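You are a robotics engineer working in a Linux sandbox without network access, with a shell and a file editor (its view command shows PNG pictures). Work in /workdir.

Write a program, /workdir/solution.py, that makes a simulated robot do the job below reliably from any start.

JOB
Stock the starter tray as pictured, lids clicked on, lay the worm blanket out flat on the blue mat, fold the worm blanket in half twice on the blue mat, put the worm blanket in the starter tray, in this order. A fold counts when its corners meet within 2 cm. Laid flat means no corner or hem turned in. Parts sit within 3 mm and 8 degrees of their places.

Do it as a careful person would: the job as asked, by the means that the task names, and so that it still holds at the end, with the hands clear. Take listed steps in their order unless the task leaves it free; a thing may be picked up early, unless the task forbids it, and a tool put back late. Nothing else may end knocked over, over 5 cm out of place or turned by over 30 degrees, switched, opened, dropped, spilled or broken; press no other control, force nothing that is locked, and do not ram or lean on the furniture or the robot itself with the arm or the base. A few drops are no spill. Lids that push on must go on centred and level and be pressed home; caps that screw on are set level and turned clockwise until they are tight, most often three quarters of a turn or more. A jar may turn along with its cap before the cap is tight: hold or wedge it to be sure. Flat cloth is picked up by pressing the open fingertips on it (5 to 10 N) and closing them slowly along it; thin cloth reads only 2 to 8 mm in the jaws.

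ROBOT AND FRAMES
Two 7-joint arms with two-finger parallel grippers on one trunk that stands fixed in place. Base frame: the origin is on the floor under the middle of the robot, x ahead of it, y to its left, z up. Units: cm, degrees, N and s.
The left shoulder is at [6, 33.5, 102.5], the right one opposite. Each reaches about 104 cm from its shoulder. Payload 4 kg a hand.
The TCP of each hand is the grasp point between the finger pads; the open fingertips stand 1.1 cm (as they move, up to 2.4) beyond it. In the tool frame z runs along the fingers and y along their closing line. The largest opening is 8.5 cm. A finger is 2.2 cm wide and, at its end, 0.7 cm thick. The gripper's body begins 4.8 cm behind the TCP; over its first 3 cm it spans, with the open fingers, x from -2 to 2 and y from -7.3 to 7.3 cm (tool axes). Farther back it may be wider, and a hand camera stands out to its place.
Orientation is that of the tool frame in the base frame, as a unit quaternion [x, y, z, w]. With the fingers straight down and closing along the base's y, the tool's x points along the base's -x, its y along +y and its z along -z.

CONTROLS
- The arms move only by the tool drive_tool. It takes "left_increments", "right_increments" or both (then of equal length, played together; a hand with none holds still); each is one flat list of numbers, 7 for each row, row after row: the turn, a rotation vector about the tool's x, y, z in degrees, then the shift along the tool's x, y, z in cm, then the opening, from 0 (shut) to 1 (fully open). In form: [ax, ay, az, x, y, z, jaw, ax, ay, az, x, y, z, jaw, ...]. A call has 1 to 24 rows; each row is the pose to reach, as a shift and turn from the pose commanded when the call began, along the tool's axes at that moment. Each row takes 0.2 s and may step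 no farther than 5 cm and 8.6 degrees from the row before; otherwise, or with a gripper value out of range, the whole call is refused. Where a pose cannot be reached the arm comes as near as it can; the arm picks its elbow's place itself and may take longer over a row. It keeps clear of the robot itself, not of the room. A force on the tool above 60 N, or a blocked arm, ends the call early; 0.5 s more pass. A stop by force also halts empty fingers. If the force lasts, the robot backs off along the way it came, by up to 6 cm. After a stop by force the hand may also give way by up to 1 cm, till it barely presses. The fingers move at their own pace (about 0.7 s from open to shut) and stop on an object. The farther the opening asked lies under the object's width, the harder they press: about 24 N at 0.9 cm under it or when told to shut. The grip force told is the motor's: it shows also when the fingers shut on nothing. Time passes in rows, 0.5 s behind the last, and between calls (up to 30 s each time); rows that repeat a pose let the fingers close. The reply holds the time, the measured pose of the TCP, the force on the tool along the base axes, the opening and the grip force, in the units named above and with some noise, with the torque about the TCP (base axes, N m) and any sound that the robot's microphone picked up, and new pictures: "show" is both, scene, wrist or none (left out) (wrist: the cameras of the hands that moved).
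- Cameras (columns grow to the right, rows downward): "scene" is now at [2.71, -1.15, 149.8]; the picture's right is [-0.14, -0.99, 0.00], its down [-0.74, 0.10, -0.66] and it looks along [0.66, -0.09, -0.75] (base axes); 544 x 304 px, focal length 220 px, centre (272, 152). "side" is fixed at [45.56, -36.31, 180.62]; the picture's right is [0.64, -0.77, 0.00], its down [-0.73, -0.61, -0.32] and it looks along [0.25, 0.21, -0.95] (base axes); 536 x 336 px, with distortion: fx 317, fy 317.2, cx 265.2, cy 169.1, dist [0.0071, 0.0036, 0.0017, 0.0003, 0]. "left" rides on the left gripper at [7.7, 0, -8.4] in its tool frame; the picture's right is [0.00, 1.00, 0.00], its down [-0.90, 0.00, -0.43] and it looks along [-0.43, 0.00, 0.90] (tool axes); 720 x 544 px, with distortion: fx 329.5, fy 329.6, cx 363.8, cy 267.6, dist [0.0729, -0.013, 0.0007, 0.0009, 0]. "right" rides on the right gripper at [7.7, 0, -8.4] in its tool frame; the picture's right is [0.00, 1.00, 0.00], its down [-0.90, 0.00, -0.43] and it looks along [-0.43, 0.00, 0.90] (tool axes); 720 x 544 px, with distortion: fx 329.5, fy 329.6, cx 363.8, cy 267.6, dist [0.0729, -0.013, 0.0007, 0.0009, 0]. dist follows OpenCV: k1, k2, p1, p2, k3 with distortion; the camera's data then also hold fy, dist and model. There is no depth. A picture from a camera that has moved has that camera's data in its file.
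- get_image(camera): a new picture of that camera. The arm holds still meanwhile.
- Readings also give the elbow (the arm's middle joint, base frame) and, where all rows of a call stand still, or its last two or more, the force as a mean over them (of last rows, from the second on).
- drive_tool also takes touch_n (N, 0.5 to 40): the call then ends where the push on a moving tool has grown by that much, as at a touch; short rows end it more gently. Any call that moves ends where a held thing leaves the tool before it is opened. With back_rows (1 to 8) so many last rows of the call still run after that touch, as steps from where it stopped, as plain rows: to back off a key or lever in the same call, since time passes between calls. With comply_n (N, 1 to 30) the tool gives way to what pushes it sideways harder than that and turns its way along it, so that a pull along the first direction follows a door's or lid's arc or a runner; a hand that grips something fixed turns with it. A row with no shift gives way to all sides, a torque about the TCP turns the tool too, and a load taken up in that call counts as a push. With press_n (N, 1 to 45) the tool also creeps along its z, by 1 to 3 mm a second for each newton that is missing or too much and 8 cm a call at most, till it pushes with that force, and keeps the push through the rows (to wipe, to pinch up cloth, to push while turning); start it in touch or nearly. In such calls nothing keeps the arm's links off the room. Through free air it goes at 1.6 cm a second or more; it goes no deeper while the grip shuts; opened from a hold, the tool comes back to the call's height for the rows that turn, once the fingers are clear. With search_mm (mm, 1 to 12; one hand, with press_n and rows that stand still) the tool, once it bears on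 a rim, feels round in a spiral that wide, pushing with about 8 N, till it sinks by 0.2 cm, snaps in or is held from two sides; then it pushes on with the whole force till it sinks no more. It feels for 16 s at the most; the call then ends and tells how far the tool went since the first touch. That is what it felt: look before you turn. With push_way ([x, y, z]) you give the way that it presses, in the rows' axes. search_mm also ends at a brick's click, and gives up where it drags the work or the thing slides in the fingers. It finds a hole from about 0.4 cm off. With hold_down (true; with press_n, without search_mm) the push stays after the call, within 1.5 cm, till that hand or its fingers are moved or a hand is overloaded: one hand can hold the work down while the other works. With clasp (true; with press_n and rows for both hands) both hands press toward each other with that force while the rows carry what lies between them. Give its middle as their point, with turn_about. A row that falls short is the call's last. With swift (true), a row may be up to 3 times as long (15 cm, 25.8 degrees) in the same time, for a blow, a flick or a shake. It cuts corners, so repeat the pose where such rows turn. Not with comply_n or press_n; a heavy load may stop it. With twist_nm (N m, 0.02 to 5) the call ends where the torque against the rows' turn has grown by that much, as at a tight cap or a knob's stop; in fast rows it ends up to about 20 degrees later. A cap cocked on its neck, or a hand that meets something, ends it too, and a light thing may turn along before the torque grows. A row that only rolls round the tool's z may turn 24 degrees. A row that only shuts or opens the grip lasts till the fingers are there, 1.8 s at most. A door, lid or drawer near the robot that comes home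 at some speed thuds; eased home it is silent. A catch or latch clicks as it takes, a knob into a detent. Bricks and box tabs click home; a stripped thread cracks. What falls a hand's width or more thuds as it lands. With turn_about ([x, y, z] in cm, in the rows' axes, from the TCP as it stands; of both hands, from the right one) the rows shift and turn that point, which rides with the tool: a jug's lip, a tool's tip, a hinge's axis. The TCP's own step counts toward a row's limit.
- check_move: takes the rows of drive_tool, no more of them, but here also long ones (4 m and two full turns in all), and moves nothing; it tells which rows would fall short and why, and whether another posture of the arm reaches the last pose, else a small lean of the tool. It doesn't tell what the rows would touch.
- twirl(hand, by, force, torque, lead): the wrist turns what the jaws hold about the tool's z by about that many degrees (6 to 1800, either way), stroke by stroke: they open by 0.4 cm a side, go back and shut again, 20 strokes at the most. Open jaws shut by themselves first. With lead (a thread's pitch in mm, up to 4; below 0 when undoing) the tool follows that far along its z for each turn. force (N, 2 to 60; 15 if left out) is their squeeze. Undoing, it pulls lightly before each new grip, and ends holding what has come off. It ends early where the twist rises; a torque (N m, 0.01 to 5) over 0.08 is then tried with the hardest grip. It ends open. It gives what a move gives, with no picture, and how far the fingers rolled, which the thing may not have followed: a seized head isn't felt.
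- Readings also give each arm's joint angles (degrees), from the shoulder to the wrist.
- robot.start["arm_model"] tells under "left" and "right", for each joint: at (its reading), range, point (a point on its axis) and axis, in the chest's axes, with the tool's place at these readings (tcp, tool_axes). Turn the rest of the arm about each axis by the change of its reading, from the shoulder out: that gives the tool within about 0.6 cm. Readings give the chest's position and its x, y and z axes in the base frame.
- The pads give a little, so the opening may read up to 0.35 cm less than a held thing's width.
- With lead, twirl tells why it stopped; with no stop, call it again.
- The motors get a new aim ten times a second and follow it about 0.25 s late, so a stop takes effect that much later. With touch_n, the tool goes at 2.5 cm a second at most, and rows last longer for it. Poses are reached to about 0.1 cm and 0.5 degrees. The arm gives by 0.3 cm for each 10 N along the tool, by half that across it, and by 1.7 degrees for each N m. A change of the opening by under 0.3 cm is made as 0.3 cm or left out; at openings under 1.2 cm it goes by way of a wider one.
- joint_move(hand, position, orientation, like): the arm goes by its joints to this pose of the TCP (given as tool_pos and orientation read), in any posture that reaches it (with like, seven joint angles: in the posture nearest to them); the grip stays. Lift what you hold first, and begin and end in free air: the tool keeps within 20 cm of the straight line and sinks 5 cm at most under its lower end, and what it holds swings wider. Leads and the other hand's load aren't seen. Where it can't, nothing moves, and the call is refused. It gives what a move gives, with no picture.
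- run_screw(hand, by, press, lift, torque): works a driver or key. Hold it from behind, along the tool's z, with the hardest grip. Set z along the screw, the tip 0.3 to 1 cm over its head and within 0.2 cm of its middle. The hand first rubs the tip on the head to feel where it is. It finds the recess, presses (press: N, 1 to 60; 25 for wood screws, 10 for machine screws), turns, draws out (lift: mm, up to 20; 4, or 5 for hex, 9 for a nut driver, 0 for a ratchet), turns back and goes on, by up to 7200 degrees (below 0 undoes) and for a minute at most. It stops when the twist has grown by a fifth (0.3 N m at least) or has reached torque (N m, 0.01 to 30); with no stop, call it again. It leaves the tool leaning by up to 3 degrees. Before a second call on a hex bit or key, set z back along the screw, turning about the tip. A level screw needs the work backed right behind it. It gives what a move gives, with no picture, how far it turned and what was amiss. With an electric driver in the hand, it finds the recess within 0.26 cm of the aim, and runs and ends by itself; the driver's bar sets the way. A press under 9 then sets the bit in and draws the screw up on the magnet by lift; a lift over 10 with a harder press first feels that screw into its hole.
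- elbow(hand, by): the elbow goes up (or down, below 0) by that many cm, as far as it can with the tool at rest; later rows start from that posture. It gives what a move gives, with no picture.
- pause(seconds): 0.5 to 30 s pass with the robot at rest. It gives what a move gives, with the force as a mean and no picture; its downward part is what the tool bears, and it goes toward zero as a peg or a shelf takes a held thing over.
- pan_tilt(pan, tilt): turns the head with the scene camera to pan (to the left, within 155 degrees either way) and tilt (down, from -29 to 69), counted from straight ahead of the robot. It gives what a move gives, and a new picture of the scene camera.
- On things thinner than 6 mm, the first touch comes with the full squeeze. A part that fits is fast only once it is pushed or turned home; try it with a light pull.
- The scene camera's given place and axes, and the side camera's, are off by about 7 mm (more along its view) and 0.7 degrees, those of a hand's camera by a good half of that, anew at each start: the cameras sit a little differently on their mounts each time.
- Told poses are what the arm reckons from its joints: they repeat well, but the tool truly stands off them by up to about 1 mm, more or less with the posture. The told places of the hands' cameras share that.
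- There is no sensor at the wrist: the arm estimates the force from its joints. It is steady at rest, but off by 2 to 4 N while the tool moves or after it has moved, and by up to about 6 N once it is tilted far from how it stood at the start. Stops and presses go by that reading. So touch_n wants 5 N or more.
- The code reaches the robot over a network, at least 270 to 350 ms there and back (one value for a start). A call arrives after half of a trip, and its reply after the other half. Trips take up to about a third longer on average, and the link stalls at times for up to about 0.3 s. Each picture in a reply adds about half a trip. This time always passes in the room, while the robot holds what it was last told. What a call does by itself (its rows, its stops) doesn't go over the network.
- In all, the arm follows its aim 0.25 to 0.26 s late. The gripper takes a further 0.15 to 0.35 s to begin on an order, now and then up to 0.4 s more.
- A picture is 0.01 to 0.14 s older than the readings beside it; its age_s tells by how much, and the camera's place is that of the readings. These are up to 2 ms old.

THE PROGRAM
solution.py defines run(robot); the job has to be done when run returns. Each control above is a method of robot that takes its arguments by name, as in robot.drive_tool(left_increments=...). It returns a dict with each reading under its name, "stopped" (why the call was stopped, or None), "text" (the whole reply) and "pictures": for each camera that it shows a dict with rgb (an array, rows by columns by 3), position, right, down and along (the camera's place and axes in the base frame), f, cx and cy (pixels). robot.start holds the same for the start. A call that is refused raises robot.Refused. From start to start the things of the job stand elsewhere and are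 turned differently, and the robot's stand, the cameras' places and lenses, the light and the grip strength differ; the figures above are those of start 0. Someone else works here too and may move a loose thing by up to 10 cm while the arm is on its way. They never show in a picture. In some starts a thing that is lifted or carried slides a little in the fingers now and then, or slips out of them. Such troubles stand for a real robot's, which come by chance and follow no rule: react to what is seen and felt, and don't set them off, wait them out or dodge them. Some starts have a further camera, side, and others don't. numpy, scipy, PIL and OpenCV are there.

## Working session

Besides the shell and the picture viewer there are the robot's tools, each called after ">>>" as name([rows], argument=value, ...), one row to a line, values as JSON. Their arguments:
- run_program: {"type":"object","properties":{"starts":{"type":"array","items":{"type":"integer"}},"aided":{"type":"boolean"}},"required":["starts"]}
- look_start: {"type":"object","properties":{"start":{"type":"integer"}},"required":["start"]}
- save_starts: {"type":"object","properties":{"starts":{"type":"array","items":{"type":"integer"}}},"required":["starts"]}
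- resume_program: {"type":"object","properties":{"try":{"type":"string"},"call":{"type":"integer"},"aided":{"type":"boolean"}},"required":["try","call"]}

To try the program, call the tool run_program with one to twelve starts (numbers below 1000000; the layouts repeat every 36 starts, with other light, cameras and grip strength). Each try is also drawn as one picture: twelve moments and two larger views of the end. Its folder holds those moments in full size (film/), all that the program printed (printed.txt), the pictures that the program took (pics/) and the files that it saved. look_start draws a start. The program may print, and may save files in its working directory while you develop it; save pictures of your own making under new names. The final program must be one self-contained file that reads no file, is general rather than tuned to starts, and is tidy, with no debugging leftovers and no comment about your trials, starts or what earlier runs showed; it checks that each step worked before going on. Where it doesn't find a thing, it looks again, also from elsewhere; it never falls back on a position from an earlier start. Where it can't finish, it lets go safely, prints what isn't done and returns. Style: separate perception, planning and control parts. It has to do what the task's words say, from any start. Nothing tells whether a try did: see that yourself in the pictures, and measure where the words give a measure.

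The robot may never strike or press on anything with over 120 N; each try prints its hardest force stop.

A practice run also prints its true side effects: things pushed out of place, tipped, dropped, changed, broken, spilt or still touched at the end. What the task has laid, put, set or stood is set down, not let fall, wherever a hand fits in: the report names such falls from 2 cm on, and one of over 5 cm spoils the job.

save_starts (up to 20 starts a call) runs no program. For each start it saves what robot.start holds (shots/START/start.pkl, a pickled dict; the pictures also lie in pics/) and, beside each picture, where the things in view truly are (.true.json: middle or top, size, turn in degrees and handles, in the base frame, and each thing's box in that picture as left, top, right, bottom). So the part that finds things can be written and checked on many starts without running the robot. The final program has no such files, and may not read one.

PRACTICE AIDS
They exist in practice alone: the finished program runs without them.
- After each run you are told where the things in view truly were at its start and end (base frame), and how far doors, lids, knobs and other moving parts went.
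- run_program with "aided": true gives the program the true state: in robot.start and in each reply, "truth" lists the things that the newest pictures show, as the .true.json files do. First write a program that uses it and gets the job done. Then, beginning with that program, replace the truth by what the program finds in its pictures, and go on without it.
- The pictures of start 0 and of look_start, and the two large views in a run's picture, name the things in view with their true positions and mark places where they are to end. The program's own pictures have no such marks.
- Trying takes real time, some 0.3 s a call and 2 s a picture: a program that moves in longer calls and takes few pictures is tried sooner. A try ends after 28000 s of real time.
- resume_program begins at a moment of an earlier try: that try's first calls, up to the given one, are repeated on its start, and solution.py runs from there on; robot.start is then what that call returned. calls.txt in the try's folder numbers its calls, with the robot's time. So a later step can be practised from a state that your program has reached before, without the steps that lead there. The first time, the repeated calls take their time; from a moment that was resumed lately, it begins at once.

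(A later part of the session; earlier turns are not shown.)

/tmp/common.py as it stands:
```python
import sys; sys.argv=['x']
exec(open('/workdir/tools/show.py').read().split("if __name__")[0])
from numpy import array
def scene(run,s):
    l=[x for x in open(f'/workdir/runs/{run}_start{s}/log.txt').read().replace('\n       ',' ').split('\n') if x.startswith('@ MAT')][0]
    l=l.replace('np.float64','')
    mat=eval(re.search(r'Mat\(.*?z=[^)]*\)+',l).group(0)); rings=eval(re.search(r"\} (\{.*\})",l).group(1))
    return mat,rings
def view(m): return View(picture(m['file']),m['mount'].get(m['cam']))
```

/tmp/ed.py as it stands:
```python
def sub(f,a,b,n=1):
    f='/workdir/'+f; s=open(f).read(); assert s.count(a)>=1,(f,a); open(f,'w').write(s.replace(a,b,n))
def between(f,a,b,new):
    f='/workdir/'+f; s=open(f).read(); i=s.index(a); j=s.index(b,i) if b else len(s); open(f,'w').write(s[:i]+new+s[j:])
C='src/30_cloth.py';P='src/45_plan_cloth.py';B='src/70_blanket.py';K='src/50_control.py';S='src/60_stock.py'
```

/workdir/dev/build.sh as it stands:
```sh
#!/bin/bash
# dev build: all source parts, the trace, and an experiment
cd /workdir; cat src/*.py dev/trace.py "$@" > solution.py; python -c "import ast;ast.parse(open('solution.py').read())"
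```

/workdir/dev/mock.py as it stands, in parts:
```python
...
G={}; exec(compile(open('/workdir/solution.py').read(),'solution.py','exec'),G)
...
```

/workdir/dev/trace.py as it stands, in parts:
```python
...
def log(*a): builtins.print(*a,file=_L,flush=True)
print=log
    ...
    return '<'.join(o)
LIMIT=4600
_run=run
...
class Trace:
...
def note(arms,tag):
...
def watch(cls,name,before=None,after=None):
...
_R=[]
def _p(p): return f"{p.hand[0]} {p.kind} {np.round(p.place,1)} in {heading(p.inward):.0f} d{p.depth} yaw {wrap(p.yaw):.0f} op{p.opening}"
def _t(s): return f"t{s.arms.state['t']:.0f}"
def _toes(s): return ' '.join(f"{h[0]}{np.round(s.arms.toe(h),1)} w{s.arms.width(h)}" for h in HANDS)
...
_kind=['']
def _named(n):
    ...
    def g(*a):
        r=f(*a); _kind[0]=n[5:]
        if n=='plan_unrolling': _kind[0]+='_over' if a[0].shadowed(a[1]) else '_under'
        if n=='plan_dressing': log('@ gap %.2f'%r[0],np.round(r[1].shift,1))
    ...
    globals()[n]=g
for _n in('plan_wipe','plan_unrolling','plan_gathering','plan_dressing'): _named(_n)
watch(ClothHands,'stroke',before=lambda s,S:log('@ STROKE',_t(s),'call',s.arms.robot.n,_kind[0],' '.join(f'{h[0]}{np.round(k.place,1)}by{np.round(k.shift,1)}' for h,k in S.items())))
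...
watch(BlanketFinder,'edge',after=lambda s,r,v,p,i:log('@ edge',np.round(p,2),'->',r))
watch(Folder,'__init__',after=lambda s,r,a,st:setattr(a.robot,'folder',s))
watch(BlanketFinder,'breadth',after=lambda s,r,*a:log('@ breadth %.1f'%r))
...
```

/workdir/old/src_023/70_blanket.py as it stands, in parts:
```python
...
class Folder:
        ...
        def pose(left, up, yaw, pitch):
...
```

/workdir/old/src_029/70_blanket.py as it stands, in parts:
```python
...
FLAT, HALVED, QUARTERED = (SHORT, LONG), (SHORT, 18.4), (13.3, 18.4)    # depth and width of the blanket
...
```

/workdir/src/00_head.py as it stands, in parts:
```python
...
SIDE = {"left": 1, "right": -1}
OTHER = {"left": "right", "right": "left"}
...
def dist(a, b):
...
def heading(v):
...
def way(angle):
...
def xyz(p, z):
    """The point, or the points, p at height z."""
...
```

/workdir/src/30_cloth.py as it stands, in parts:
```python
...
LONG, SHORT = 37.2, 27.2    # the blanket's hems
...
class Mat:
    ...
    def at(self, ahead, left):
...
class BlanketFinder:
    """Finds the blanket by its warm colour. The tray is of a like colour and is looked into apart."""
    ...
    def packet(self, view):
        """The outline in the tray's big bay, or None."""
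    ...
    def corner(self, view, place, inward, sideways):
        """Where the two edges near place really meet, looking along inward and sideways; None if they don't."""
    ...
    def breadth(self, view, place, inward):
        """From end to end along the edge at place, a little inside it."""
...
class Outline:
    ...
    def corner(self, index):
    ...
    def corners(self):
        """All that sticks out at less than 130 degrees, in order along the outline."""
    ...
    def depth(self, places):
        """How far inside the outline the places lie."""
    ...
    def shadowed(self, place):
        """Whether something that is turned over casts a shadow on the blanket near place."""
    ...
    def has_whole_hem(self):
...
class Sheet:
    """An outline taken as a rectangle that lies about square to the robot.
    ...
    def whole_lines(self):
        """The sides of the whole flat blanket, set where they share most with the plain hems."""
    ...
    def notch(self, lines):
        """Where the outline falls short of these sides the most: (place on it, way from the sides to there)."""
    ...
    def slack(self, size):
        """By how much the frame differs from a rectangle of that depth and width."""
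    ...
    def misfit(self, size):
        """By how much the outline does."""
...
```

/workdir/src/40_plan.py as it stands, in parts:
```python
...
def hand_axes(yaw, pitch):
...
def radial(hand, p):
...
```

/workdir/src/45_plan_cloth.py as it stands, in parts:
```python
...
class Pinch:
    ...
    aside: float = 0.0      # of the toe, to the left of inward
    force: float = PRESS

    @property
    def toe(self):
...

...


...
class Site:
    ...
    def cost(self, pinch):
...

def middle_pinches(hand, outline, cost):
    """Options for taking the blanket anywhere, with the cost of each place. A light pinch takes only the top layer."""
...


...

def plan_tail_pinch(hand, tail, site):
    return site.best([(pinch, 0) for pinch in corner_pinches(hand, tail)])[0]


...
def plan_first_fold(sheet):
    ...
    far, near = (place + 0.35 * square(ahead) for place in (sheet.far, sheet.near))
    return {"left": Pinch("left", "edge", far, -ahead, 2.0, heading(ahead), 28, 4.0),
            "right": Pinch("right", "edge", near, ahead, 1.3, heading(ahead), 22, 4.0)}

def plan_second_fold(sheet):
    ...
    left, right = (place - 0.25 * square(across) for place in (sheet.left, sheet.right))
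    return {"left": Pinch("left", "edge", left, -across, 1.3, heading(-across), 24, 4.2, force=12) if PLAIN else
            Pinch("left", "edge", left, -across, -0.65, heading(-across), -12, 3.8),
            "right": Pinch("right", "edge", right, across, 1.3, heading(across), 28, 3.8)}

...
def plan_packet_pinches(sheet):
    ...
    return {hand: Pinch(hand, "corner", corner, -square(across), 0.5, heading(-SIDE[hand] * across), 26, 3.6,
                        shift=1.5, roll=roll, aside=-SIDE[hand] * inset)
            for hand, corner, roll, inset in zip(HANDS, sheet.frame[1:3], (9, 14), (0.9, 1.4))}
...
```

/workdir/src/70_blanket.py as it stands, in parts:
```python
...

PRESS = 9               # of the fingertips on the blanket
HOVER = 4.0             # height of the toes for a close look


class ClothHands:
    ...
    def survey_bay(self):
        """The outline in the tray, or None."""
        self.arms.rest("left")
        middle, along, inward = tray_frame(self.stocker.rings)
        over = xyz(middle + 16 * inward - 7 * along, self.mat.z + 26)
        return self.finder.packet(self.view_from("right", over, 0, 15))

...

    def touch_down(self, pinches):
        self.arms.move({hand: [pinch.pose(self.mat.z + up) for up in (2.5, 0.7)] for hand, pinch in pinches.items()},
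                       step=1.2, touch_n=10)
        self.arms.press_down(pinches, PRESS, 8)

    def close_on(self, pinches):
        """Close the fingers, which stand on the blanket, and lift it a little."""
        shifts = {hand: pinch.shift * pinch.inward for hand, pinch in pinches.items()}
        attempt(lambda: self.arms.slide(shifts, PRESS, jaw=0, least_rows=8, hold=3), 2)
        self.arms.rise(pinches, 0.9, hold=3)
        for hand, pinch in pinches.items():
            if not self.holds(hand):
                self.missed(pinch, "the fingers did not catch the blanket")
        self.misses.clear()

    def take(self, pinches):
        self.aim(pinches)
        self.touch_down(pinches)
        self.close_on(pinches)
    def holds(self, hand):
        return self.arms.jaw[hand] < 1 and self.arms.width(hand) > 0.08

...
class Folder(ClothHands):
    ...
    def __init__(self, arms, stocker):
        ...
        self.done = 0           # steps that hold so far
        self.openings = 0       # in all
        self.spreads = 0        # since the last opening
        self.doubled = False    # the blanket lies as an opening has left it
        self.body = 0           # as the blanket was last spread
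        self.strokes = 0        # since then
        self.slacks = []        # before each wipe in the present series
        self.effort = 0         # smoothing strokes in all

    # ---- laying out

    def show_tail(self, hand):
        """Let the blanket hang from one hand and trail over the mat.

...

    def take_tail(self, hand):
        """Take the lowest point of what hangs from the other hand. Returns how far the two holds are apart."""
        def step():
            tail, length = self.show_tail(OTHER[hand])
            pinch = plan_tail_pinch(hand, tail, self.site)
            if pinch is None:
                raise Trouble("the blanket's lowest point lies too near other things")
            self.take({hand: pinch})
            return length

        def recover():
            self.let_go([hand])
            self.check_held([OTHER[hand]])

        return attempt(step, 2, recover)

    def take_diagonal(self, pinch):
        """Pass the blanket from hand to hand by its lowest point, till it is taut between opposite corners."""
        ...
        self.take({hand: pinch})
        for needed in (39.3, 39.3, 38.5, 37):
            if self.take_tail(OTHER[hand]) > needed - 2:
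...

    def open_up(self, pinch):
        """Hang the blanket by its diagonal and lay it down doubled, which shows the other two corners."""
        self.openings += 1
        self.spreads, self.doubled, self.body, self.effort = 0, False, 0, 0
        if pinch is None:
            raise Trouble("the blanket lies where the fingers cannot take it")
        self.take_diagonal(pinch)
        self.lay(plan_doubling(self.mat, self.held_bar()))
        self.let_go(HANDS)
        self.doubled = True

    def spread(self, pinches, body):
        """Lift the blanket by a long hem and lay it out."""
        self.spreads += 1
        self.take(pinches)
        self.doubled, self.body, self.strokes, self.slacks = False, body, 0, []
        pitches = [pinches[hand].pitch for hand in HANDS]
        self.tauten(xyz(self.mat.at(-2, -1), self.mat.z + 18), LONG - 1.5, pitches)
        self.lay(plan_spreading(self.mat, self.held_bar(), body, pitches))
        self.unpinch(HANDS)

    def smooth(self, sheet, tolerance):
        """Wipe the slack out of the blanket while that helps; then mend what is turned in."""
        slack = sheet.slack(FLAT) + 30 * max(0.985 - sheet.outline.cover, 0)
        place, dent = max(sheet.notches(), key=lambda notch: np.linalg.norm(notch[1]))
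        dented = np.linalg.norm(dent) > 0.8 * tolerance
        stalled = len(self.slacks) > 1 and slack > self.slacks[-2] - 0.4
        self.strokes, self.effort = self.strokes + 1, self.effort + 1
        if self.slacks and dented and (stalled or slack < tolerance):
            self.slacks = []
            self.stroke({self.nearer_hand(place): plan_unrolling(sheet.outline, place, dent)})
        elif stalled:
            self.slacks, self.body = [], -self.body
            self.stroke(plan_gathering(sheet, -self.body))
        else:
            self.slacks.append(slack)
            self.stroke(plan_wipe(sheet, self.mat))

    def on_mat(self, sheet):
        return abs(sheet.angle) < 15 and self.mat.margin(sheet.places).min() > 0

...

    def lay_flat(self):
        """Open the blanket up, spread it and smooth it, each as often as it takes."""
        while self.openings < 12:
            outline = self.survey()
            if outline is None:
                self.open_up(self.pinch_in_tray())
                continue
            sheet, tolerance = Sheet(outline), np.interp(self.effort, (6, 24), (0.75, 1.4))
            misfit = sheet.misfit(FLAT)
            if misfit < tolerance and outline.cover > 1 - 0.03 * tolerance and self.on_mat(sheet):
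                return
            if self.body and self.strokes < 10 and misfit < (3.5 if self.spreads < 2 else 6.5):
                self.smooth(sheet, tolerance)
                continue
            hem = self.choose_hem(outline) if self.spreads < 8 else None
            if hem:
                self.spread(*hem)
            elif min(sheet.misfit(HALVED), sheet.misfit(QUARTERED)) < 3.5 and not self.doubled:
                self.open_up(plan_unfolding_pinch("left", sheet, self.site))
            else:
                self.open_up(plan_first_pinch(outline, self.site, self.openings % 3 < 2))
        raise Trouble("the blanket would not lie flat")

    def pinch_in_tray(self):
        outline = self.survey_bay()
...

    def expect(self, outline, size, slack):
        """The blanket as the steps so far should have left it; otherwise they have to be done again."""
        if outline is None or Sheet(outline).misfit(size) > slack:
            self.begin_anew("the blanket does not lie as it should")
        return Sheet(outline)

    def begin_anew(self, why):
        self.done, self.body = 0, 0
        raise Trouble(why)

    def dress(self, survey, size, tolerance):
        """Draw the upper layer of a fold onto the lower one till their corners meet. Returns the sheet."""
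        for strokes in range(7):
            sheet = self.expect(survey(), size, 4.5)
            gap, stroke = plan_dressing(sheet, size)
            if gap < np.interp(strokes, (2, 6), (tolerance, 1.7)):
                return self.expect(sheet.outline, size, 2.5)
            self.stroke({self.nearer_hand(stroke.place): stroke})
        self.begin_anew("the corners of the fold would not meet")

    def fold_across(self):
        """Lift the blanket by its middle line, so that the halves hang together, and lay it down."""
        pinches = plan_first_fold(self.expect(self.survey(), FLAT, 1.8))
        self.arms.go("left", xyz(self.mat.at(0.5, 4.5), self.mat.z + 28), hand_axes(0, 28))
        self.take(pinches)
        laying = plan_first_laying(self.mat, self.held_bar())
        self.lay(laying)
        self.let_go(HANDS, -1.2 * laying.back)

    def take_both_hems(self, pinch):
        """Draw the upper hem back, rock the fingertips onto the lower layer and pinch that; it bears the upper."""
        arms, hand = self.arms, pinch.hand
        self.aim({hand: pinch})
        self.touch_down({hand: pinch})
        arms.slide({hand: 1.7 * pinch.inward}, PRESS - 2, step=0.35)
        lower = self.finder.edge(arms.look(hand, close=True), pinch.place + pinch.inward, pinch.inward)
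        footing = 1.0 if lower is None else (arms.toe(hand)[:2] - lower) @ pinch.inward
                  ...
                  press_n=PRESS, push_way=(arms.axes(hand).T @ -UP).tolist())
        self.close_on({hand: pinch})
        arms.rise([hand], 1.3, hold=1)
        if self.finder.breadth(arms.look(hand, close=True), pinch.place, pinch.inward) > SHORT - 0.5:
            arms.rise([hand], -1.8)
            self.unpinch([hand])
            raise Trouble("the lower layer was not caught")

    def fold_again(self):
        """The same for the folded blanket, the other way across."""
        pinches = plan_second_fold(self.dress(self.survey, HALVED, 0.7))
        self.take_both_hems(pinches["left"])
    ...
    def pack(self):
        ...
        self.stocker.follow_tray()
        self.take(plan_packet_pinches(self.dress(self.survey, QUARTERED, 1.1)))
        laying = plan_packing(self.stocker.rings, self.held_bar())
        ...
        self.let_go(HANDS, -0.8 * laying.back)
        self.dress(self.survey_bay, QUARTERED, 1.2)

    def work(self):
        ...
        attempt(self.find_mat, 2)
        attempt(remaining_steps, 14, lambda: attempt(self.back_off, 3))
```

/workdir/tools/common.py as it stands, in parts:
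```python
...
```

```bash
cd /workdir; cat > /tmp/e3.py <<'E'
exec(open('/tmp/ed.py').read())
sub(P,'''    force: float = PRESS
''','''    force: float = PRESS
    catch: tuple = (CAUGHT, np.inf)     # the thinnest and the thickest that will do
''')
sub(P,"PRESS = 9                           # of the fingertips on the blanket","""PRESS = 9                           # of the fingertips on the blanket
CAUGHT = 0.08                       # jaws that read more than this hold something
FIRM = (0.18, np.inf)               # what they read with a whole ridge of the blanket in them""")
between(P,"def middle_pinches(","def plan_tail_pinch",'''def middle_pinches(hand, outline, site, cost):
    """Options for taking the top layer alone, with the cost of each place. Each miss brings another force."""
    misses = len(site.misses)
    force, catch = (4.5, 2.5, 6.5)[misses % 3], (CAUGHT, 0.32 + 0.15 * max(misses - 3, 0))
    return [(Pinch(hand, "middle", place, way(yaw), 0, yaw, LEAN, 3.2, force=force, catch=catch), cost(place))
            for place in outline.inside() for yaw in [radial(hand, place)]]


def plan_first_pinch(outline, site, by_end):
    """An end of a heap is most likely a corner. Layers that cling together part best from inside."""
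    ends = [(pinch, 3 * rank + (hand != HANDS[rank])) for rank, end in enumerate(outline.ends())
            for hand in HANDS for pinch in corner_pinches(hand, end)]
    middles = middle_pinches("right", outline, site,
                             lambda place: 2 * abs(outline.depth(place) - 4.5) + (7 if by_end else -30))
    return site.best(ends + middles)[0]


def plan_unfolding_pinch(hand, sheet, site):
    """The folded blanket has a corner of its own on top at the far left."""
    inside = sheet.corners[0].place + 6 * sheet.corners[0].inward
    return site.best(middle_pinches(hand, sheet.outline, site, lambda place: dist(place, inside)
                                    + 5 * max(3.2 - sheet.outline.depth(place), 0)))[0]


''')
sub(P,'''heading(ahead), 28, 4.0),''','''heading(ahead), 28, 4.0, catch=FIRM),''')
sub(P,'''heading(ahead), 22, 4.0)}''','''heading(ahead), 22, 4.0, catch=FIRM)}''')
sub(P,"24, 4.2, force=12) if PLAIN","24, 4.2, force=12, catch=FIRM) if PLAIN")
sub(P,"-12, 3.8),","-12, 3.8, catch=FIRM),")
sub(P,"heading(across), 28, 3.8)}","heading(across), 28, 3.8, catch=FIRM)}")
sub(P,"shift=1.5, roll=roll, aside=-SIDE[hand] * inset)","shift=1.5, roll=roll, aside=-SIDE[hand] * inset, catch=(0.25, np.inf))")
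sub(B,"PRESS = 9               # of the fingertips on the blanket\n","")
sub(B,'''over = xyz(middle + 16 * inward - 7 * along, self.mat.z + 26)
        return self.finder.packet(self.view_from("right", over, 0, 15))''','''before = xyz(middle + 16 * inward - 16 * along, self.mat.z + 26)
        return self.finder.packet(self.view_from("right", before, 0, 33))''')
sub(B,'''"""The outline in the tray, or None."""''','''"""The outline in the tray, or None. The hand stays before the tray, so as not to shade it."""''')
between(B,"    def touch_down(self","    def take(self",'''    def touch_down(self, pinches):
        self.arms.move({hand: [pinch.pose(self.mat.z + up) for up in (2.5, 0.7)] for hand, pinch in pinches.items()},
                       step=1.2, touch_n=10)
        self.arms.press_down(pinches, max(pinch.force for pinch in pinches.values()), 8)

    def close_on(self, pinches):
        """Close the fingers, which stand on the blanket, and lift it a little."""
        shifts = {hand: pinch.shift * pinch.inward for hand, pinch in pinches.items()}
        force = max(pinch.force for pinch in pinches.values())
        attempt(lambda: self.arms.slide(shifts, force, jaw=0, least_rows=8, hold=3), 2)
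        self.arms.rise(pinches, 0.9, hold=3)
        for hand, pinch in pinches.items():
            if not pinch.catch[0] < self.arms.width(hand) < pinch.catch[1]:
                self.unpinch(pinches)
                self.missed(pinch, "the fingers did not catch the blanket as they should")
        self.misses.clear()

''')
sub(B,"self.arms.width(hand) > 0.08","self.arms.width(hand) > CAUGHT")
between(B,"        self.openings = 0       # in all","    # ---- laying out",'''        self.openings = 0       # in all
        self.clings = False     # the layers have not come apart of late
        self.doubled = False    # the blanket lies as an opening has left it
        self.spreads = 0        # since the last opening
        self.effort = 0         # smoothing strokes since then
        self.body = 0           # as the blanket was last spread
        self.strokes = 0        # since then
        self.unrollings = 0     # among them
        self.wipes = []         # the present series, as (pair of corners, cover before)
        self.sheet = None       # as last seen

''')
between(B,"    def take_tail(self","    def take_diagonal",'''    def take_tail(self, hand):
        """Take the lowest point of what hangs from the other hand. Returns how far the two holds are apart."""
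        for _ in range(2):
            tail, length = self.show_tail(OTHER[hand])
            pinch = plan_tail_pinch(hand, tail, self.site)
            if pinch is None:
                break
            try:
                self.take({hand: pinch})
                return length
            except Trouble:
                self.let_go([hand])
        raise Trouble("the blanket's lowest point could not be taken")

''')
between(B,"    def take_diagonal","        for needed in",'''    def take_diagonal(self, hand):
        """Pass the blanket from hand to hand by its lowest point, till it is taut between opposite corners."""
''')
between(B,"    def open_up(self","    def on_mat",'''    def open_up(self, pinch):
        """Hang the blanket by its diagonal and lay it down doubled, which shows the other two corners."""
        if pinch is None:
            raise Trouble("the blanket lies where the fingers cannot take it")
        self.arms.rest(OTHER[pinch.hand])
        self.take({pinch.hand: pinch})
        self.openings += 1
        self.clings, self.doubled, self.spreads, self.effort, self.body = True, False, 0, 0, 0
        self.take_diagonal(pinch.hand)
        self.lay(plan_doubling(self.mat, self.held_bar()))
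        self.let_go(HANDS)
        self.clings, self.doubled = False, True

    def spread(self, pinches, body):
        """Lift the blanket by a long hem and lay it out."""
        self.spreads += 1
        self.take(pinches)
        self.doubled, self.body, self.strokes, self.unrollings, self.wipes = False, body, 0, 0, []
        pitches = [pinches[hand].pitch for hand in HANDS]
        self.tauten(xyz(self.mat.at(-2, -1), self.mat.z + 18), LONG - 1.5, pitches)
        self.lay(plan_spreading(self.mat, self.held_bar(), body, pitches))
        self.unpinch(HANDS)

    def smooth(self, sheet, tolerance):
        """Wipe the slack out of the blanket while that helps; then mend what is turned in."""
        cover, true = sheet.outline.cover, sheet.slack(FLAT) < tolerance
        place, dent = sheet.notch(sheet.lines if true else sheet.whole_lines())
        stalled = len(self.wipes) > 1 and cover < min(self.wipes[-1][1] + 0.025, 0.99)
        self.strokes, self.effort = self.strokes + 1, self.effort + 1
        if self.wipes and (true or stalled) and np.linalg.norm(dent) > 0.8 * tolerance:
            over = self.unrollings % 2 == 0 and sheet.outline.shadowed(place)
            self.wipes, self.unrollings = [], self.unrollings + 1
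            strokes = {self.nearer_hand(place): plan_unrolling(sheet.outline, place, dent, over)}
        else:
            pair, strokes = plan_wipe(sheet, self.mat, self.wipes[-1][0] if self.wipes else None)
            self.wipes.append((pair, cover))
        self.stroke(strokes)

    def worth_smoothing(self, outline, misfit):
        """Strokes do for all but large faults, though a second spreading from a whole hem is quicker."""
        if self.strokes:
            return self.strokes < 13 and misfit < 12
        return misfit < (3.5 if self.spreads < 2 and outline.has_whole_hem() else 7.5)

''')
between(B,"    def lay_flat(self","    def pinch_in_tray",'''    def lay_flat(self):
        """Open the blanket up, spread it and smooth it, each as often as it takes."""
        while self.openings < 12:
            outline = self.survey()
            if outline is None:
                self.open_up(self.pinch_in_tray())
                continue
            sheet, tolerance = Sheet(outline), np.interp(self.effort, (6, 24), (0.75, 1.4))
            self.sheet, misfit = sheet, sheet.misfit(FLAT)
            if misfit < tolerance and outline.cover > 1 - 0.03 * tolerance and self.on_mat(sheet):
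                return
            if self.body and self.worth_smoothing(outline, misfit):
                self.smooth(sheet, tolerance)
                continue
            hem = self.choose_hem(outline) if self.spreads < 8 else None
            if hem:
                self.spread(*hem)
            elif min(sheet.misfit(HALVED), sheet.misfit(QUARTERED)) < 3.5 and not self.doubled:
                self.open_up(plan_unfolding_pinch("left", sheet, self.site))
            else:
                self.open_up(plan_first_pinch(outline, self.site, not self.clings and self.openings % 3 < 2))
        raise Trouble("the blanket would not lie flat")

''')
between(B,"    def expect(self","    def take_both_hems",'''    def expect(self, outline, size, slack):
        """The blanket as the steps so far should have left it; otherwise they have to be done again."""
        if outline is None or Sheet(outline).misfit(size) > slack:
            self.begin_anew("the blanket does not lie as it should")
        return Sheet(outline)

    def begin_anew(self, why):
        self.done, self.clings = 0, True
        raise Trouble(why)

    def dressed_half(self):
        """Draw the upper layer of the first fold onto the lower one till their corners meet. Returns the sheet."""
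        for enough in (1.3, 0.9, 1.1, 1.3, 1.6):
            sheet = self.expect(self.survey(), HALVED, 4)
            gap, stroke = plan_dressing(sheet)
            if gap < enough:
                return self.expect(sheet.outline, HALVED, 1.6)
            self.stroke({self.nearer_hand(stroke.place): stroke})
        self.begin_anew("the corners of the first fold would not meet")

    def fold_across(self):
        """Lift the blanket by its middle line, so that the halves hang together, and lay it down."""
        try:
            self.arms.go("left", xyz(self.mat.at(0.5, 4.5), self.mat.z + 28), hand_axes(0, 28))
            self.take(plan_first_fold(self.sheet))
            laying = plan_first_laying(self.mat, self.held_bar())
            self.lay(laying)
        except Trouble as trouble:
            self.strokes, self.wipes = 0, []
            self.begin_anew(trouble)
        self.let_go(HANDS, -1.2 * laying.back)

''')
sub(B,'''        arms.slide({hand: 1.7 * pinch.inward}, PRESS - 2, step=0.35)
        lower''','''        if pinch.depth < 0:
            self.bare_lower_hem(pinch)
        self.close_on({hand: pinch})
        arms.rise([hand], 1.3, hold=1)
        if self.finder.breadth(arms.look(hand, close=True), pinch.place, pinch.inward) > SHORT - 0.5:
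            arms.rise([hand], -1.8)
            self.unpinch([hand])
            raise Trouble("the lower layer was not caught")

    def bare_lower_hem(self, pinch):
        arms, hand = self.arms, pinch.hand
        arms.slide({hand: 1.7 * pinch.inward}, PRESS - 2, step=0.35)
        lower''')
between(B,'''        self.close_on({hand: pinch})
        arms.rise([hand], 1.3, hold=1)
        if self.finder.breadth(arms.look(hand, close=True), pinch.place, pinch.inward) > SHORT - 0.5:
            arms.rise([hand], -1.8)
            self.unpinch([hand])
            raise Trouble("the lower layer was not caught")

    def fold_again''',"    def fold_again","\n")
sub(B,"self.dress(self.survey, HALVED, 0.7)","self.dressed_half()")
sub(B,"self.take(plan_packet_pinches(self.dress(self.survey, QUARTERED, 1.1)))","self.take(plan_packet_pinches(self.expect(self.survey(), QUARTERED, 1.65)))")
sub(B,"self.dress(self.survey_bay, QUARTERED, 1.2)","self.expect(self.survey_bay(), QUARTERED, 2.0)")
sub(B,"attempt(remaining_steps, 14,","attempt(remaining_steps, 24,")
T='dev/trace.py'
sub(T,"""        if n=='plan_unrolling': _kind[0]+='_over' if a[0].shadowed(a[1]) else '_under'""","""        if n=='plan_unrolling': _kind[0]+='_over' if a[3] else '_under'""")
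sub(T,"'plan_gathering',","")
sub(T,"op{p.opening}","op{p.opening} f{p.force}")
sub(T,"watch(Folder,'__init__'","watch(ClothHands,'unpinch',before=lambda s,h:log('@ unpinch',_toes(s)))\nwatch(Folder,'__init__'")
E
python /tmp/e3.py; sed -n '/def take_both_hems/,/def work/p' src/70_blanket.py; cat dev/mock.py
```

```text
    def take_both_hems(self, pinch):
        """Draw the upper hem back, rock the fingertips onto the lower layer and pinch that; it bears the upper."""
        arms, hand = self.arms, pinch.hand
        self.aim({hand: pinch})
        self.touch_down({hand: pinch})
        if pinch.depth < 0:
            self.bare_lower_hem(pinch)
        self.close_on({hand: pinch})
        arms.rise([hand], 1.3, hold=1)
        if self.finder.breadth(arms.look(hand, close=True), pinch.place, pinch.inward) > SHORT - 0.5:
            arms.rise([hand], -1.8)
            self.unpinch([hand])
            raise Trouble("the lower layer was not caught")

    def bare_lower_hem(self, pinch):
        arms, hand = self.arms, pinch.hand
        arms.slide({hand: 1.7 * pinch.inward}, PRESS - 2, step=0.35)
        lower = self.finder.edge(arms.look(hand, close=True), pinch.place + pinch.inward, pinch.inward)
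        footing = 1.0 if lower is None else (arms.toe(hand)[:2] - lower) @ pinch.inward
        if footing < 0.6:
            arms.slide({hand: min(0.9 - footing, 1.4) * pinch.inward}, PRESS - 2, step=0.35)
        toe = arms.toe(hand) + 2 * TOE[0] * -arms.axes(hand)[2, 0] * UP
        arms.move({hand: [toe_pose(hand, toe, pinch.yaw, pitch) for pitch in (0, 12, 24)]}, least_rows=3,
                  press_n=PRESS, push_way=(arms.axes(hand).T @ -UP).tolist())

    def fold_again(self):
        """The same for the folded blanket, the other way across."""
        pinches = plan_second_fold(self.dressed_half())
        self.take_both_hems(pinches["left"])
        self.take({"right": pinches["right"]})
        laying = plan_second_laying(self.mat, self.held_bar())
        self.lay(laying)
        self.let_go(HANDS, -1.2 * laying.back)

    def pack(self):
        self.arms.rest("left")
        self.stocker.follow_tray()
        self.take(plan_packet_pinches(self.expect(self.survey(), QUARTERED, 1.65)))
        laying = plan_packing(self.stocker.rings, self.held_bar())
        self.lay(laying)
        self.let_go(HANDS, -0.8 * laying.back)
        self.expect(self.survey_bay(), QUARTERED, 2.0)

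    def work(self):
# kinematic stand-in that draws a scripted blanket; only to catch slips in the code
import sys,os,pickle,numpy as np,cv2
from scipy.spatial.transform import Rotation as Rot
os.makedirs('/tmp/mock',exist_ok=True); os.chdir('/tmp/mock')
G={}; exec(compile(open('/workdir/solution.py').read(),'solution.py','exec'),G)
SH={'f1s':[(57,-4),(80.2,-4),(80.2,14.4),(57,14.4)],'tail':[(62,2),(68,18),(62,30),(56,18)],'tailr':[(62,8),(68,-8),(62,-16),(56,-8)],'heap':[(60,0),(63,-3),(70,2),(74,10),(68,18),(61,14)],'strip':[(60,-13),(65,5),(60,27),(54,8)],'tri':[(56,-15),(75,0),(68,6),(74,14),(56,26)],
 'skew':[(55,-10),(81,-10),(80,26),(62,25),(55,15)],'near':[(55.7,-9),(82.9,-9),(82.9,28.2),(57.4,26.6)],'flat':[(55.7,-9),(82.9,-9),(82.9,28.2),(55.7,28.2)],'f1':[(55,-4),(82.2,-4),(82.2,14.4),(55,14.4)],'f2':[(58.6,-4),(72,-4),(72,14.4),(58.6,14.4)],'bay':[(71.5,-35.5),(84.8,-35.5),(84.8,-17),(71.5,-17)]}
class R:
    class Refused(Exception): pass
    def __init__(s,seq):
        s.p={'left':np.array([52.85,12.69,100.75]),'right':np.array([44.,-31,104])}; s.R={h:Rot.from_quat([0,1,0,0]).as_matrix() for h in s.p}; s.j={h:8.5 for h in s.p}; s.t=0; s.seq=list(seq); s.cur=seq[0]; s.start=s.rep(); s.worst=0
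    def rep(s):
        d=dict(t=s.t,stopped=None,text='t: 0')
        for h in s.p: d.update({h+'_tool_pos':np.round(s.p[h],2).tolist(),h+'_orientation':Rot.from_matrix(s.R[h]).as_quat().tolist(),h+'_wrist_force':[0,0,0],h+'_gripper_width':round(max(s.j[h],0.3),2),h+'_grip_force':0,h+'_joint angles':[0]*7})
        c=SH[s.cur]; d['truth']=[dict(name='worm blanket',own_corners=[[*c[i%len(c)],74.3] for i in (2,2,3,3)],lies_open=1,top_z=75)]
        return d
    def joint_move(s,hand,position,orientation,like=None): s.p[hand]=np.array(position,float); s.R[hand]=Rot.from_quat(orientation).as_matrix(); return s.rep()
    def check_move(s,**k): return dict(text='every row is in reach')
    def pause(s,seconds): return s.rep()
    def drive_tool(s,**k):
        for h in s.p:
            if h+'_increments' in k:
                a=np.array(k[h+'_increments']).reshape(-1,7); assert 1<=len(a)<=24; b=np.vstack([np.zeros(7),a])
                assert np.linalg.norm(np.diff(b[:,3:6],axis=0),axis=1).max()<=5.0
                r=Rot.from_rotvec(b[:,:3],degrees=True); assert np.degrees((r[:-1].inv()*r[1:]).magnitude()).max()<=8.6
                for row in a:
                    w=np.linalg.norm(s.p[h]+s.R[h]@row[3:6]-31*(s.R[h]@Rot.from_rotvec(row[:3],degrees=True).as_matrix())[:,2]-G['SHOULDER'][h])
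                    if w>71.5: G['log']('   FAR',h,round(w,1),s.p[h]+s.R[h]@row[3:6])
                s.p[h]=s.p[h]+s.R[h]@a[-1,3:6]; s.R[h]=s.R[h]@r[-1].as_matrix(); s.j[h]=a[-1,6]*8.5
        s.t+=len(a)*0.2+1; return s.rep()
    def get_image(s,camera):
        if camera=='scene': return s.rep()
        h=camera; R=s.R[h]; d=dict(position=s.p[h]+R@[7.7,0,-8.4],right=R@[0,1,0],down=R@[-.9028,0,-.43],along=R@[-.43,0,.9028],f=329.5,cx=363.8,cy=267.6)
        f=sys._getframe()
        while f and f.f_code.co_name not in('survey','survey_bay','show_tail'): f=f.f_back
        if f and s.seq: s.cur=s.seq.pop(0)
        if s.cur=='f1' and s.j['left']<1: s.cur='f1s'
        u,v=np.meshgrid(np.arange(720),np.arange(544)); ray=d['along']+((u-363.8)/329.5)[...,None]*d['right']+((v-267.6)/329.5)[...,None]*d['down']
        P=d['position']+ray*((74.2-d['position'][2])/np.minimum(ray[...,2],-.01))[...,None]
        T=np.full((1200,1400,3),200,np.uint8); g=lambda q:np.round((np.array(q,float)[:,::-1]-[-60,10])*10).astype(np.int32)
        cv2.fillPoly(T,[g([(53.5,-12),(89.5,-12),(89.5,31),(53.5,31)])],(50,90,160)); cv2.fillPoly(T,[g(SH[s.cur])],(170,125,80))
        d['rgb']=cv2.remap(T,((P[...,1]+60)*10).astype(np.float32),((P[...,0]-10)*10).astype(np.float32),1); r=s.rep(); r['pictures']={h:d}; return r
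def stock(s): s.rings={c:np.array([x,-42.8,74.35]) for c,x in zip(G['KIT'],(85.7,80.6,75.5,70.4))}; s.filled={c:2 for c in s.rings}
G['Stocker'].stock=stock; G['Stocker'].follow_tray=lambda s:None
G['run'](R(sys.argv[1].split(',')))
```

```bash
cd /workdir; cat > tools/dressev.py <<'E'
import sys; ARG=sys.argv[1:]
exec(open('/workdir/tools/common.py').read())
run=ARG[0]
for s in ARG[1].split(','):
    mat,rings=scene(run,s); F=BlanketFinder(mat,rings)
    for m in pick(run,s,'survey.*dress'):
        b=m['T'].get('worm blanket')
        if b and 0.45<b['lies_open']<0.56:
            sh=Sheet(F.outline(view(m))); g,k=plan_dressing(sh); c=np.array(b['own_corners']); c=c[np.argsort(-c[:,0])]; P=[p[np.argsort(-p[:,2])] for p in (c[:2],c[2:])]
            print(s,m['n'],'gap %.1f'%g,np.round(k.place),np.round(k.shift,1),'mis %.1f'%sh.misfit(HALVED),'true',[np.round((p[1]-p[0])[:2],1).tolist() for p in P])
E
python tools/dressev.py 030 36,37,38,39,40,41,42,43,44,45,46
cat > exp/v31.py <<'E'
import random
def main(robot):
    rng=random.Random(int(100*robot.start["left_tool_pos"][0])+31); G=globals()
    Stocker.stock=(lambda s:s.find_tray()) if 'mock' not in __import__('os').getcwd() else Stocker.stock
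    turn_=[rng.random()<0.5]
    def before(s):
        turn_[0]=not turn_[0]; G['PLAIN']=turn_[0]; log('@ VAR plain',G['PLAIN'])
    watch(Folder,'fold_again',before=before)
    watch(Folder,'lay',before=lambda s,l:s.done in(2,3) and [s.arms.look(h,close=True) for h in HANDS])
    t=Trace(robot); _run(t); note(t.arms,'END')
    while t.folder.done==4 and 'mock' not in __import__('os').getcwd():
        t.folder.done=t.folder.openings=t.folder.body=0; t.folder.work(); log('done'); note(t.arms,'END')
E
dev/build.sh exp/v31.py; python dev/mock.py heap,tail,skew,near,near,near,near,flat,f1,f2,bay; grep -E "^@|trouble|Trace|Error|FAR|done" /tmp/mock/log.txt | cut -c1-200 | tail -70
```

```text
36 430 gap 0.1 [80. -1.] [-0.  -0.4] mis 0.3 true [[0.2, -0.1], [-0.1, -0.1]]
37 382 gap 0.8 [81. 14.] [ 0.9 -0. ] mis 0.8 true [[1.0, -0.4], [-0.5, 0.2]]
37 388 gap 0.6 [57. 15.] [-0.7  0. ] mis 0.8 true [[0.3, -0.3], [-1.2, -0.2]]
38 388 gap 2.5 [57. 13.] [0.1 2.6] mis 2.1 true [[-1.5, 0.1], [1.7, 2.9]]
38 394 gap 2.0 [82. 14.] [ 2.1 -0.2] mis 1.6 true [[-1.5, 0.1], [1.6, 0.8]]
38 400 gap 0.3 [81. -1.] [-0.1 -0.6] mis 0.4 true [[-0.2, 0.1], [-0.2, -0.2]]
38 423 gap 0.5 [83. 13.] [0.6 0. ] mis 0.5 true [[-1.7, -0.2], [-2.2, -0.6]]
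38 429 gap 0.5 [83. 13.] [0.6 0.1] mis 0.6 true [[-0.8, -0.3], [-2.2, -0.6]]
38 435 gap 0.5 [83. 13.] [0.6 0.3] mis 0.5 true [[0.3, 0.3], [-2.2, -0.6]]
38 441 gap 0.6 [83. 13.] [0.6 0.3] mis 0.5 true [[0.3, 0.3], [-1.7, -0.5]]
39 426 gap 1.2 [81. 13.] [ 1.3 -0. ] mis 1.6 true [[1.8, -0.5], [2.6, -0.2]]
39 432 gap 1.2 [81. 13.] [ 1.3 -0. ] mis 1.2 true [[1.7, -0.5], [2.4, -0.9]]
39 438 gap 0.2 [80. -1.] [-0.  -0.5] mis 0.6 true [[0.5, -0.4], [1.7, -1.2]]
40 543 gap 0.9 [57. 13.] [-0.6  0.9] mis 0.6 true [[0.2, -0.8], [-0.4, 1.4]]
40 549 gap 1.1 [81. 15.] [1.2 0. ] mis 1.1 true [[1.1, -1.9], [0.3, 1.1]]
40 555 gap 0.5 [57. 15.] [-0.6  0. ] mis 1.4 true [[-0.1, -1.6], [-0.9, 0.2]]
40 561 gap 2.5 [81.  2.] [ 0.1 -2.5] mis 1.9 true [[1.7, -4.1], [-1.4, 2.0]]
40 567 gap 3.2 [79. 18.] [ 3.3 -0.1] mis 3.2 true [[-2.6, 4.9], [1.2, -3.1]]
40 573 gap 4.2 [59.  2.] [ 0.1 -2.5] mis 2.2 true [[-0.2, -4.5], [-1.0, -3.5]]
40 581 gap 2.5 [81.  3.] [ 0.1 -2.5] mis 1.4 true [[1.0, -4.6], [0.1, -1.4]]
41 442 gap 1.0 [57. 12.] [0.  1.1] mis 0.5 true [[0.8, -1.4], [-0.3, 0.7]]
41 448 gap 1.1 [57. 13.] [0.  1.2] mis 0.6 true [[0.8, -1.3], [-0.4, -0.9]]
41 454 gap 1.1 [57. 14.] [0.  1.2] mis 0.7 true [[0.8, -1.3], [-0.6, -1.5]]
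41 460 gap 0.8 [57. 14.] [-0.4  0.9] mis 0.8 true [[0.8, -1.3], [-0.8, -1.9]]
42 280 gap 0.4 [82. 13.] [ 0.5 -0. ] mis 0.8 true [[0.9, -0.6], [0.6, -0.1]]
43 426 gap 2.3 [82. 12.] [-0.1  2.4] mis 1.7 true [[1.1, -2.6], [-2.2, -1.1]]
43 432 gap 1.2 [56. 14.] [-1.3 -0.1] mis 1.5 true [[1.3, -0.5], [-1.6, -1.5]]
43 438 gap 0.7 [58. -1.] [ 0.1 -1. ] mis 1.0 true [[-0.3, 0.1], [-0.5, -1.2]]
44 316 gap 0.1 [58. -1.] [-0.  -0.4] mis 0.4 true [[0.2, 0.4], [0.3, 0.0]]
44 617 gap 0.4 [82. 14.] [ 0.5 -0. ] mis 0.6 true [[1.0, -0.5], [0.5, -0.1]]
45 249 gap 1.3 [56. 12.] [0.  1.4] mis 0.5 true [[-0.2, -0.1], [-0.4, -0.1]]
45 255 gap 2.7 [58.  0.] [-0.  -2.5] mis 1.5 true [[-0.4, -1.8], [-0.6, -2.9]]
45 263 gap 0.5 [81.  0.] [ 0.  -0.8] mis 0.6 true [[0.8, -1.5], [-0.5, 0.3]]
45 511 gap 0.1 [58. -1.] [-0.  -0.4] mis 0.5 true [[-0.2, -1.0], [-0.2, -0.4]]
45 699 gap 0.2 [58. -1.] [-0.  -0.5] mis 0.4 true [[-0.8, -1.0], [-0.3, -0.2]]
46 371 gap 0.0 [57. -1.] [ 0.  -0.3] mis 1.0 true [[-0.5, -0.1], [-0.4, -1.0]]
@ MAT Mat(centre=array([71.5,  9.5]), half=array([18.05, 21.55]), angle=np.float64(0.004946458645142177), z=74.2) {'left': array([-0.01,  0.04,  0.01,  0.03,  0.01,  0.01]), 'right': array([0., 0., 0.
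@ SEEN t11 cover 0.180 len [18.8, 16.1, 16.4, 13.9] skew 3.5 gap [10.8, 22.9] mis [23.3, 10.9, 10.3] at [66.0, 7.6] 37
@ OPEN_UP t11 call 13
@ aim l tip [68.  17.8] in -102 d2.8 yaw -102 op4.6 f9
@ close [68.  17.8]
@ held l[67.5 15.1 75.5] w0.3 r[ 51.6 -22.  101.4] w8.5
@ TAIL left [62.   2.4] flaw 4.0 length 46.6 l[ 62.   28.  102.2] w0.3 r[ 55.1  -8.5 101.6] w8.5
@ aim r tip [62.   2.4] in 90 d2.8 yaw 90 op4.6 f9
@ close [62.   2.4]
@ held l[ 62.   28.  102.2] w0.3 r[62.   5.1 75.5] w0.3
@ taut 40.5 l[65.5 26.8 96.2] w0.3 r[ 65.5 -13.8  96.2] w0.3 [array([0, 0, 0]), array([0, 0, 0])]
@ laid l[56.5 26.2 75.7] w0.3 r[ 56.5 -14.3  75.7] w0.3
@ SEEN t77 cover 0.840 len [24.8, 34.3, 25.7, 35.7] skew 0.6 gap [7.2, 7.2] mis [6.9, 17.2, 17.2] at [68.5, 6.8] 0 true [0.2, 6.9, 35.5, 35.8] tin [-0.3, -0.2, -0.2, -0.3] z [0.0, 0.0, 0.0, 0.0]
@ SPREAD t77 call 39 1
@ aim l tip [79.8 25.8] in -133 d1.9 yaw 47 op4.4 f9 | r tip [80.8 -9.8] in 136 d1.9 yaw -44 op4.4 f9
@ close [80.  25.9] | [ 81. -10.]
@ held l[78.8 24.7 75.5] w0.3 r[79.8 -8.8 75.6] w0.3
@ taut 35.7 l[69.5 26.3 92.2] w0.3 r[69.5 -9.4 92.2] w0.3 [array([0, 0, 0]), array([0, 0, 0])]
@ laid l[82.7 27.3 74.8] w0.3 r[82.7 -8.3 74.8] w0.3
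@ unpinch l[82.7 27.3 74.8] w0.3 r[82.7 -8.3 74.8] w0.3
@ SEEN t116 cover 0.930 len [25.3, 35.3, 26.9, 36.9] skew 2.3 gap [0.1, 2.8] mis [1.9, 18.4, 18.4] at [69.8, 8.9] 0 true [0.2, 0.2, 35.5, 37.0] tin [-0.3, -0.3, -0.3, -0.3] z [0.0, 0.0, 0.0, 0.0]
@ STROKE t116 call 56 wipe l[59.1 24.8]by[-2.7  2.3] r[57.5 -7.3]by[-1.1 -1.3]
@ SEEN t130 cover 0.930 len [25.3, 35.3, 26.9, 36.9] skew 2.3 gap [0.1, 2.8] mis [1.9, 18.4, 18.4] at [69.8, 8.9] 0 true [0.2, 0.2, 35.5, 37.0] tin [-0.3, -0.3, -0.3, -0.3] z [0.0, 0.0, 0.0, 0.0]
@ STROKE t130 call 63 wipe l[81.2 26.4]by[1.1 0.7] r[81.2 -7.2]by[ 1.1 -1.5]
   FAR right 71.7 [82.49 -8.55 86.96]
   FAR right 72.2 [82.49 -8.55 89.33]
@ SEEN t146 cover 0.930 len [25.3, 35.3, 26.9, 36.9] skew 2.3 gap [0.1, 2.9] mis [1.9, 18.4, 18.4] at [69.8, 8.9] 0 true [0.2, 0.2, 35.5, 37.0] tin [-0.3, -0.3, -0.3, -0.3] z [0.0, 0.0, 0.0, 0.0]
@ STROKE t146 call 70 unrolling_under l[60.3 23.1]by[ 4.9 -4.9]
@ SEEN t160 cover 0.929 len [25.3, 35.3, 26.9, 36.9] skew 2.3 gap [0.1, 2.9] mis [1.9, 18.4, 18.4] at [69.8, 8.9] 0 true [0.2, 0.2, 35.5, 37.0] tin [-0.3, -0.3, -0.3, -0.3] z [0.0, 0.0, 0.0, 0.0]
@ STROKE t160 call 76 wipe l[59.1 24.8]by[-2.7  2.3] r[57.5 -7.3]by[-1.1 -1.3]
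@ SEEN t175 cover 0.981 len [26.9, 36.9, 26.9, 36.9] skew 0.0 gap [0.1, 0.4] mis [0.3, 18.4, 18.4] at [69.3, 9.5] 0 true [0.2, 0.2, 37.0, 37.0] tin [-0.3, -0.3, -0.3, -0.3] z [0.0, 0.0, 0.0, 0.0]
@ FOLD_ACROSS t175 call 83
@ aim l edge [82.7 10. ] in 180 d2.0 yaw 0 op4.0 f9 | r edge [55.8 10. ] in -0 d1.3 yaw 0 op4.0 f9
@ edge [82.75  9.95] -> [82.93  9.95]
@ edge [55.85  9.95] -> [55.77  9.95]
@ close [82.9 10. ] | [55.8 10. ]
@ held l[81.2 10.  75.6] w0.3 r[57.  10.  75.6] w0.3
@ laid l[81.  -2.5 75.1] w0.3 r[56.6 -2.5 75.1] w0.3
   FAR left 71.9 [80.92 -3.47 89.33]
@ VAR plain False
@ FOLD_AGAIN t202 call 95
@ SEEN t207 cover 0.484 len [26.9, 18.2, 26.9, 18.2] skew 0.0 gap [0.1, 19.4] mis [19.0, 0.4, 13.0] at [68.6, 5.2] 0
@ setback 0.0
@ setback 0.0
@ setback 0.0
@ setback 0.0
@ gap 0.00 [0. 0.]
@ aim l edge [68.8 14.4] in -90 d-0.65 yaw -90 op3.8 f9
@ edge [68.85 14.35] -> [68.85 14.23]
@ edge [68.85 13.23] -> [68.85 14.11]
@ close [68.8 14.2]
@ held l[68.8 13.4 75.6] w0.3 r[ 51.6 -22.  101.4] w8.5
@ breadth 22.9
@ aim r edge [68.8 -3.8] in 90 d1.3 yaw 90 op3.8 f9
@ edge [68.85 -3.85] -> [68.85 -3.97]
@ close [68.8 -4. ]
@ held l[68.8 13.4 76.9] w0.3 r[68.8 -2.7 75.6] w0.3
@ laid l[60.  13.5 75.1] w0.3 r[60.  -2.8 75.1] w0.3
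@ PACK t253 call 121
@ SEEN t263 cover 0.237 len [13.2, 18.2, 13.2, 18.2] skew 0.0 gap [0.1, 20.4] mis [19.0, 14.1, 0.7] at [65.3, 5.2] 0
@ aim l corner [58.7 14.4] in -0 d0.5 yaw -90 op3.6 f9 | r corner [58.7 -3.8] in -0 d0.5 yaw 90 op3.6 f9
@ edge [58.75 12.15] -> [58.55 12.15]
@ edge [60.75 14.35] -> [60.75 14.39]
@ edge [58.75 -1.65] -> [58.51 -1.65]
@ edge [60.75 -3.85] -> [60.75 -3.95]
@ close [58.5 14.4] | [58.5 -3.9]
@ held l[60.6 13.4 75.7] w0.3 r[60.5 -2.5 75.6] w0.3
@ laid l[ 72.3 -18.3  75.4] w0.3 r[ 72.3 -34.3  75.4] w0.3
@ SEEN t300 cover 0.232 len [13.0, 18.1, 13.0, 18.0] skew 0.1 gap [0.2, 20.5] mis [19.2, 14.3, 0.9] at [77.9, -26.3] 0
done
```

```bash
cd /workdir; python - <<'E'
exec(open('/tmp/ed.py').read())
sub(B,"for enough in (1.3, 0.9, 1.1, 1.3, 1.6):","for enough in (2.1, 1.9, 2.1, 2.4, 2.7):")
sub(B,"            if gap < enough:","            if gap + sheet.misfit(HALVED) < enough:")
sub('dev/trace.py',"LIMIT=4600","LIMIT=4300")
E
dev/build.sh exp/v31.py; python dev/mock.py heap,tail,skew,near,near,near,near,flat,f1,f2,bay; tail -2 /tmp/mock/log.txt | cut -c1-100
```

```text
done
TRUE END [[84.8, -17, 74.3], [84.8, -17, 74.3], [71.5, -17, 74.3], [71.5, -17, 74.3]] open 1 top 75 
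```

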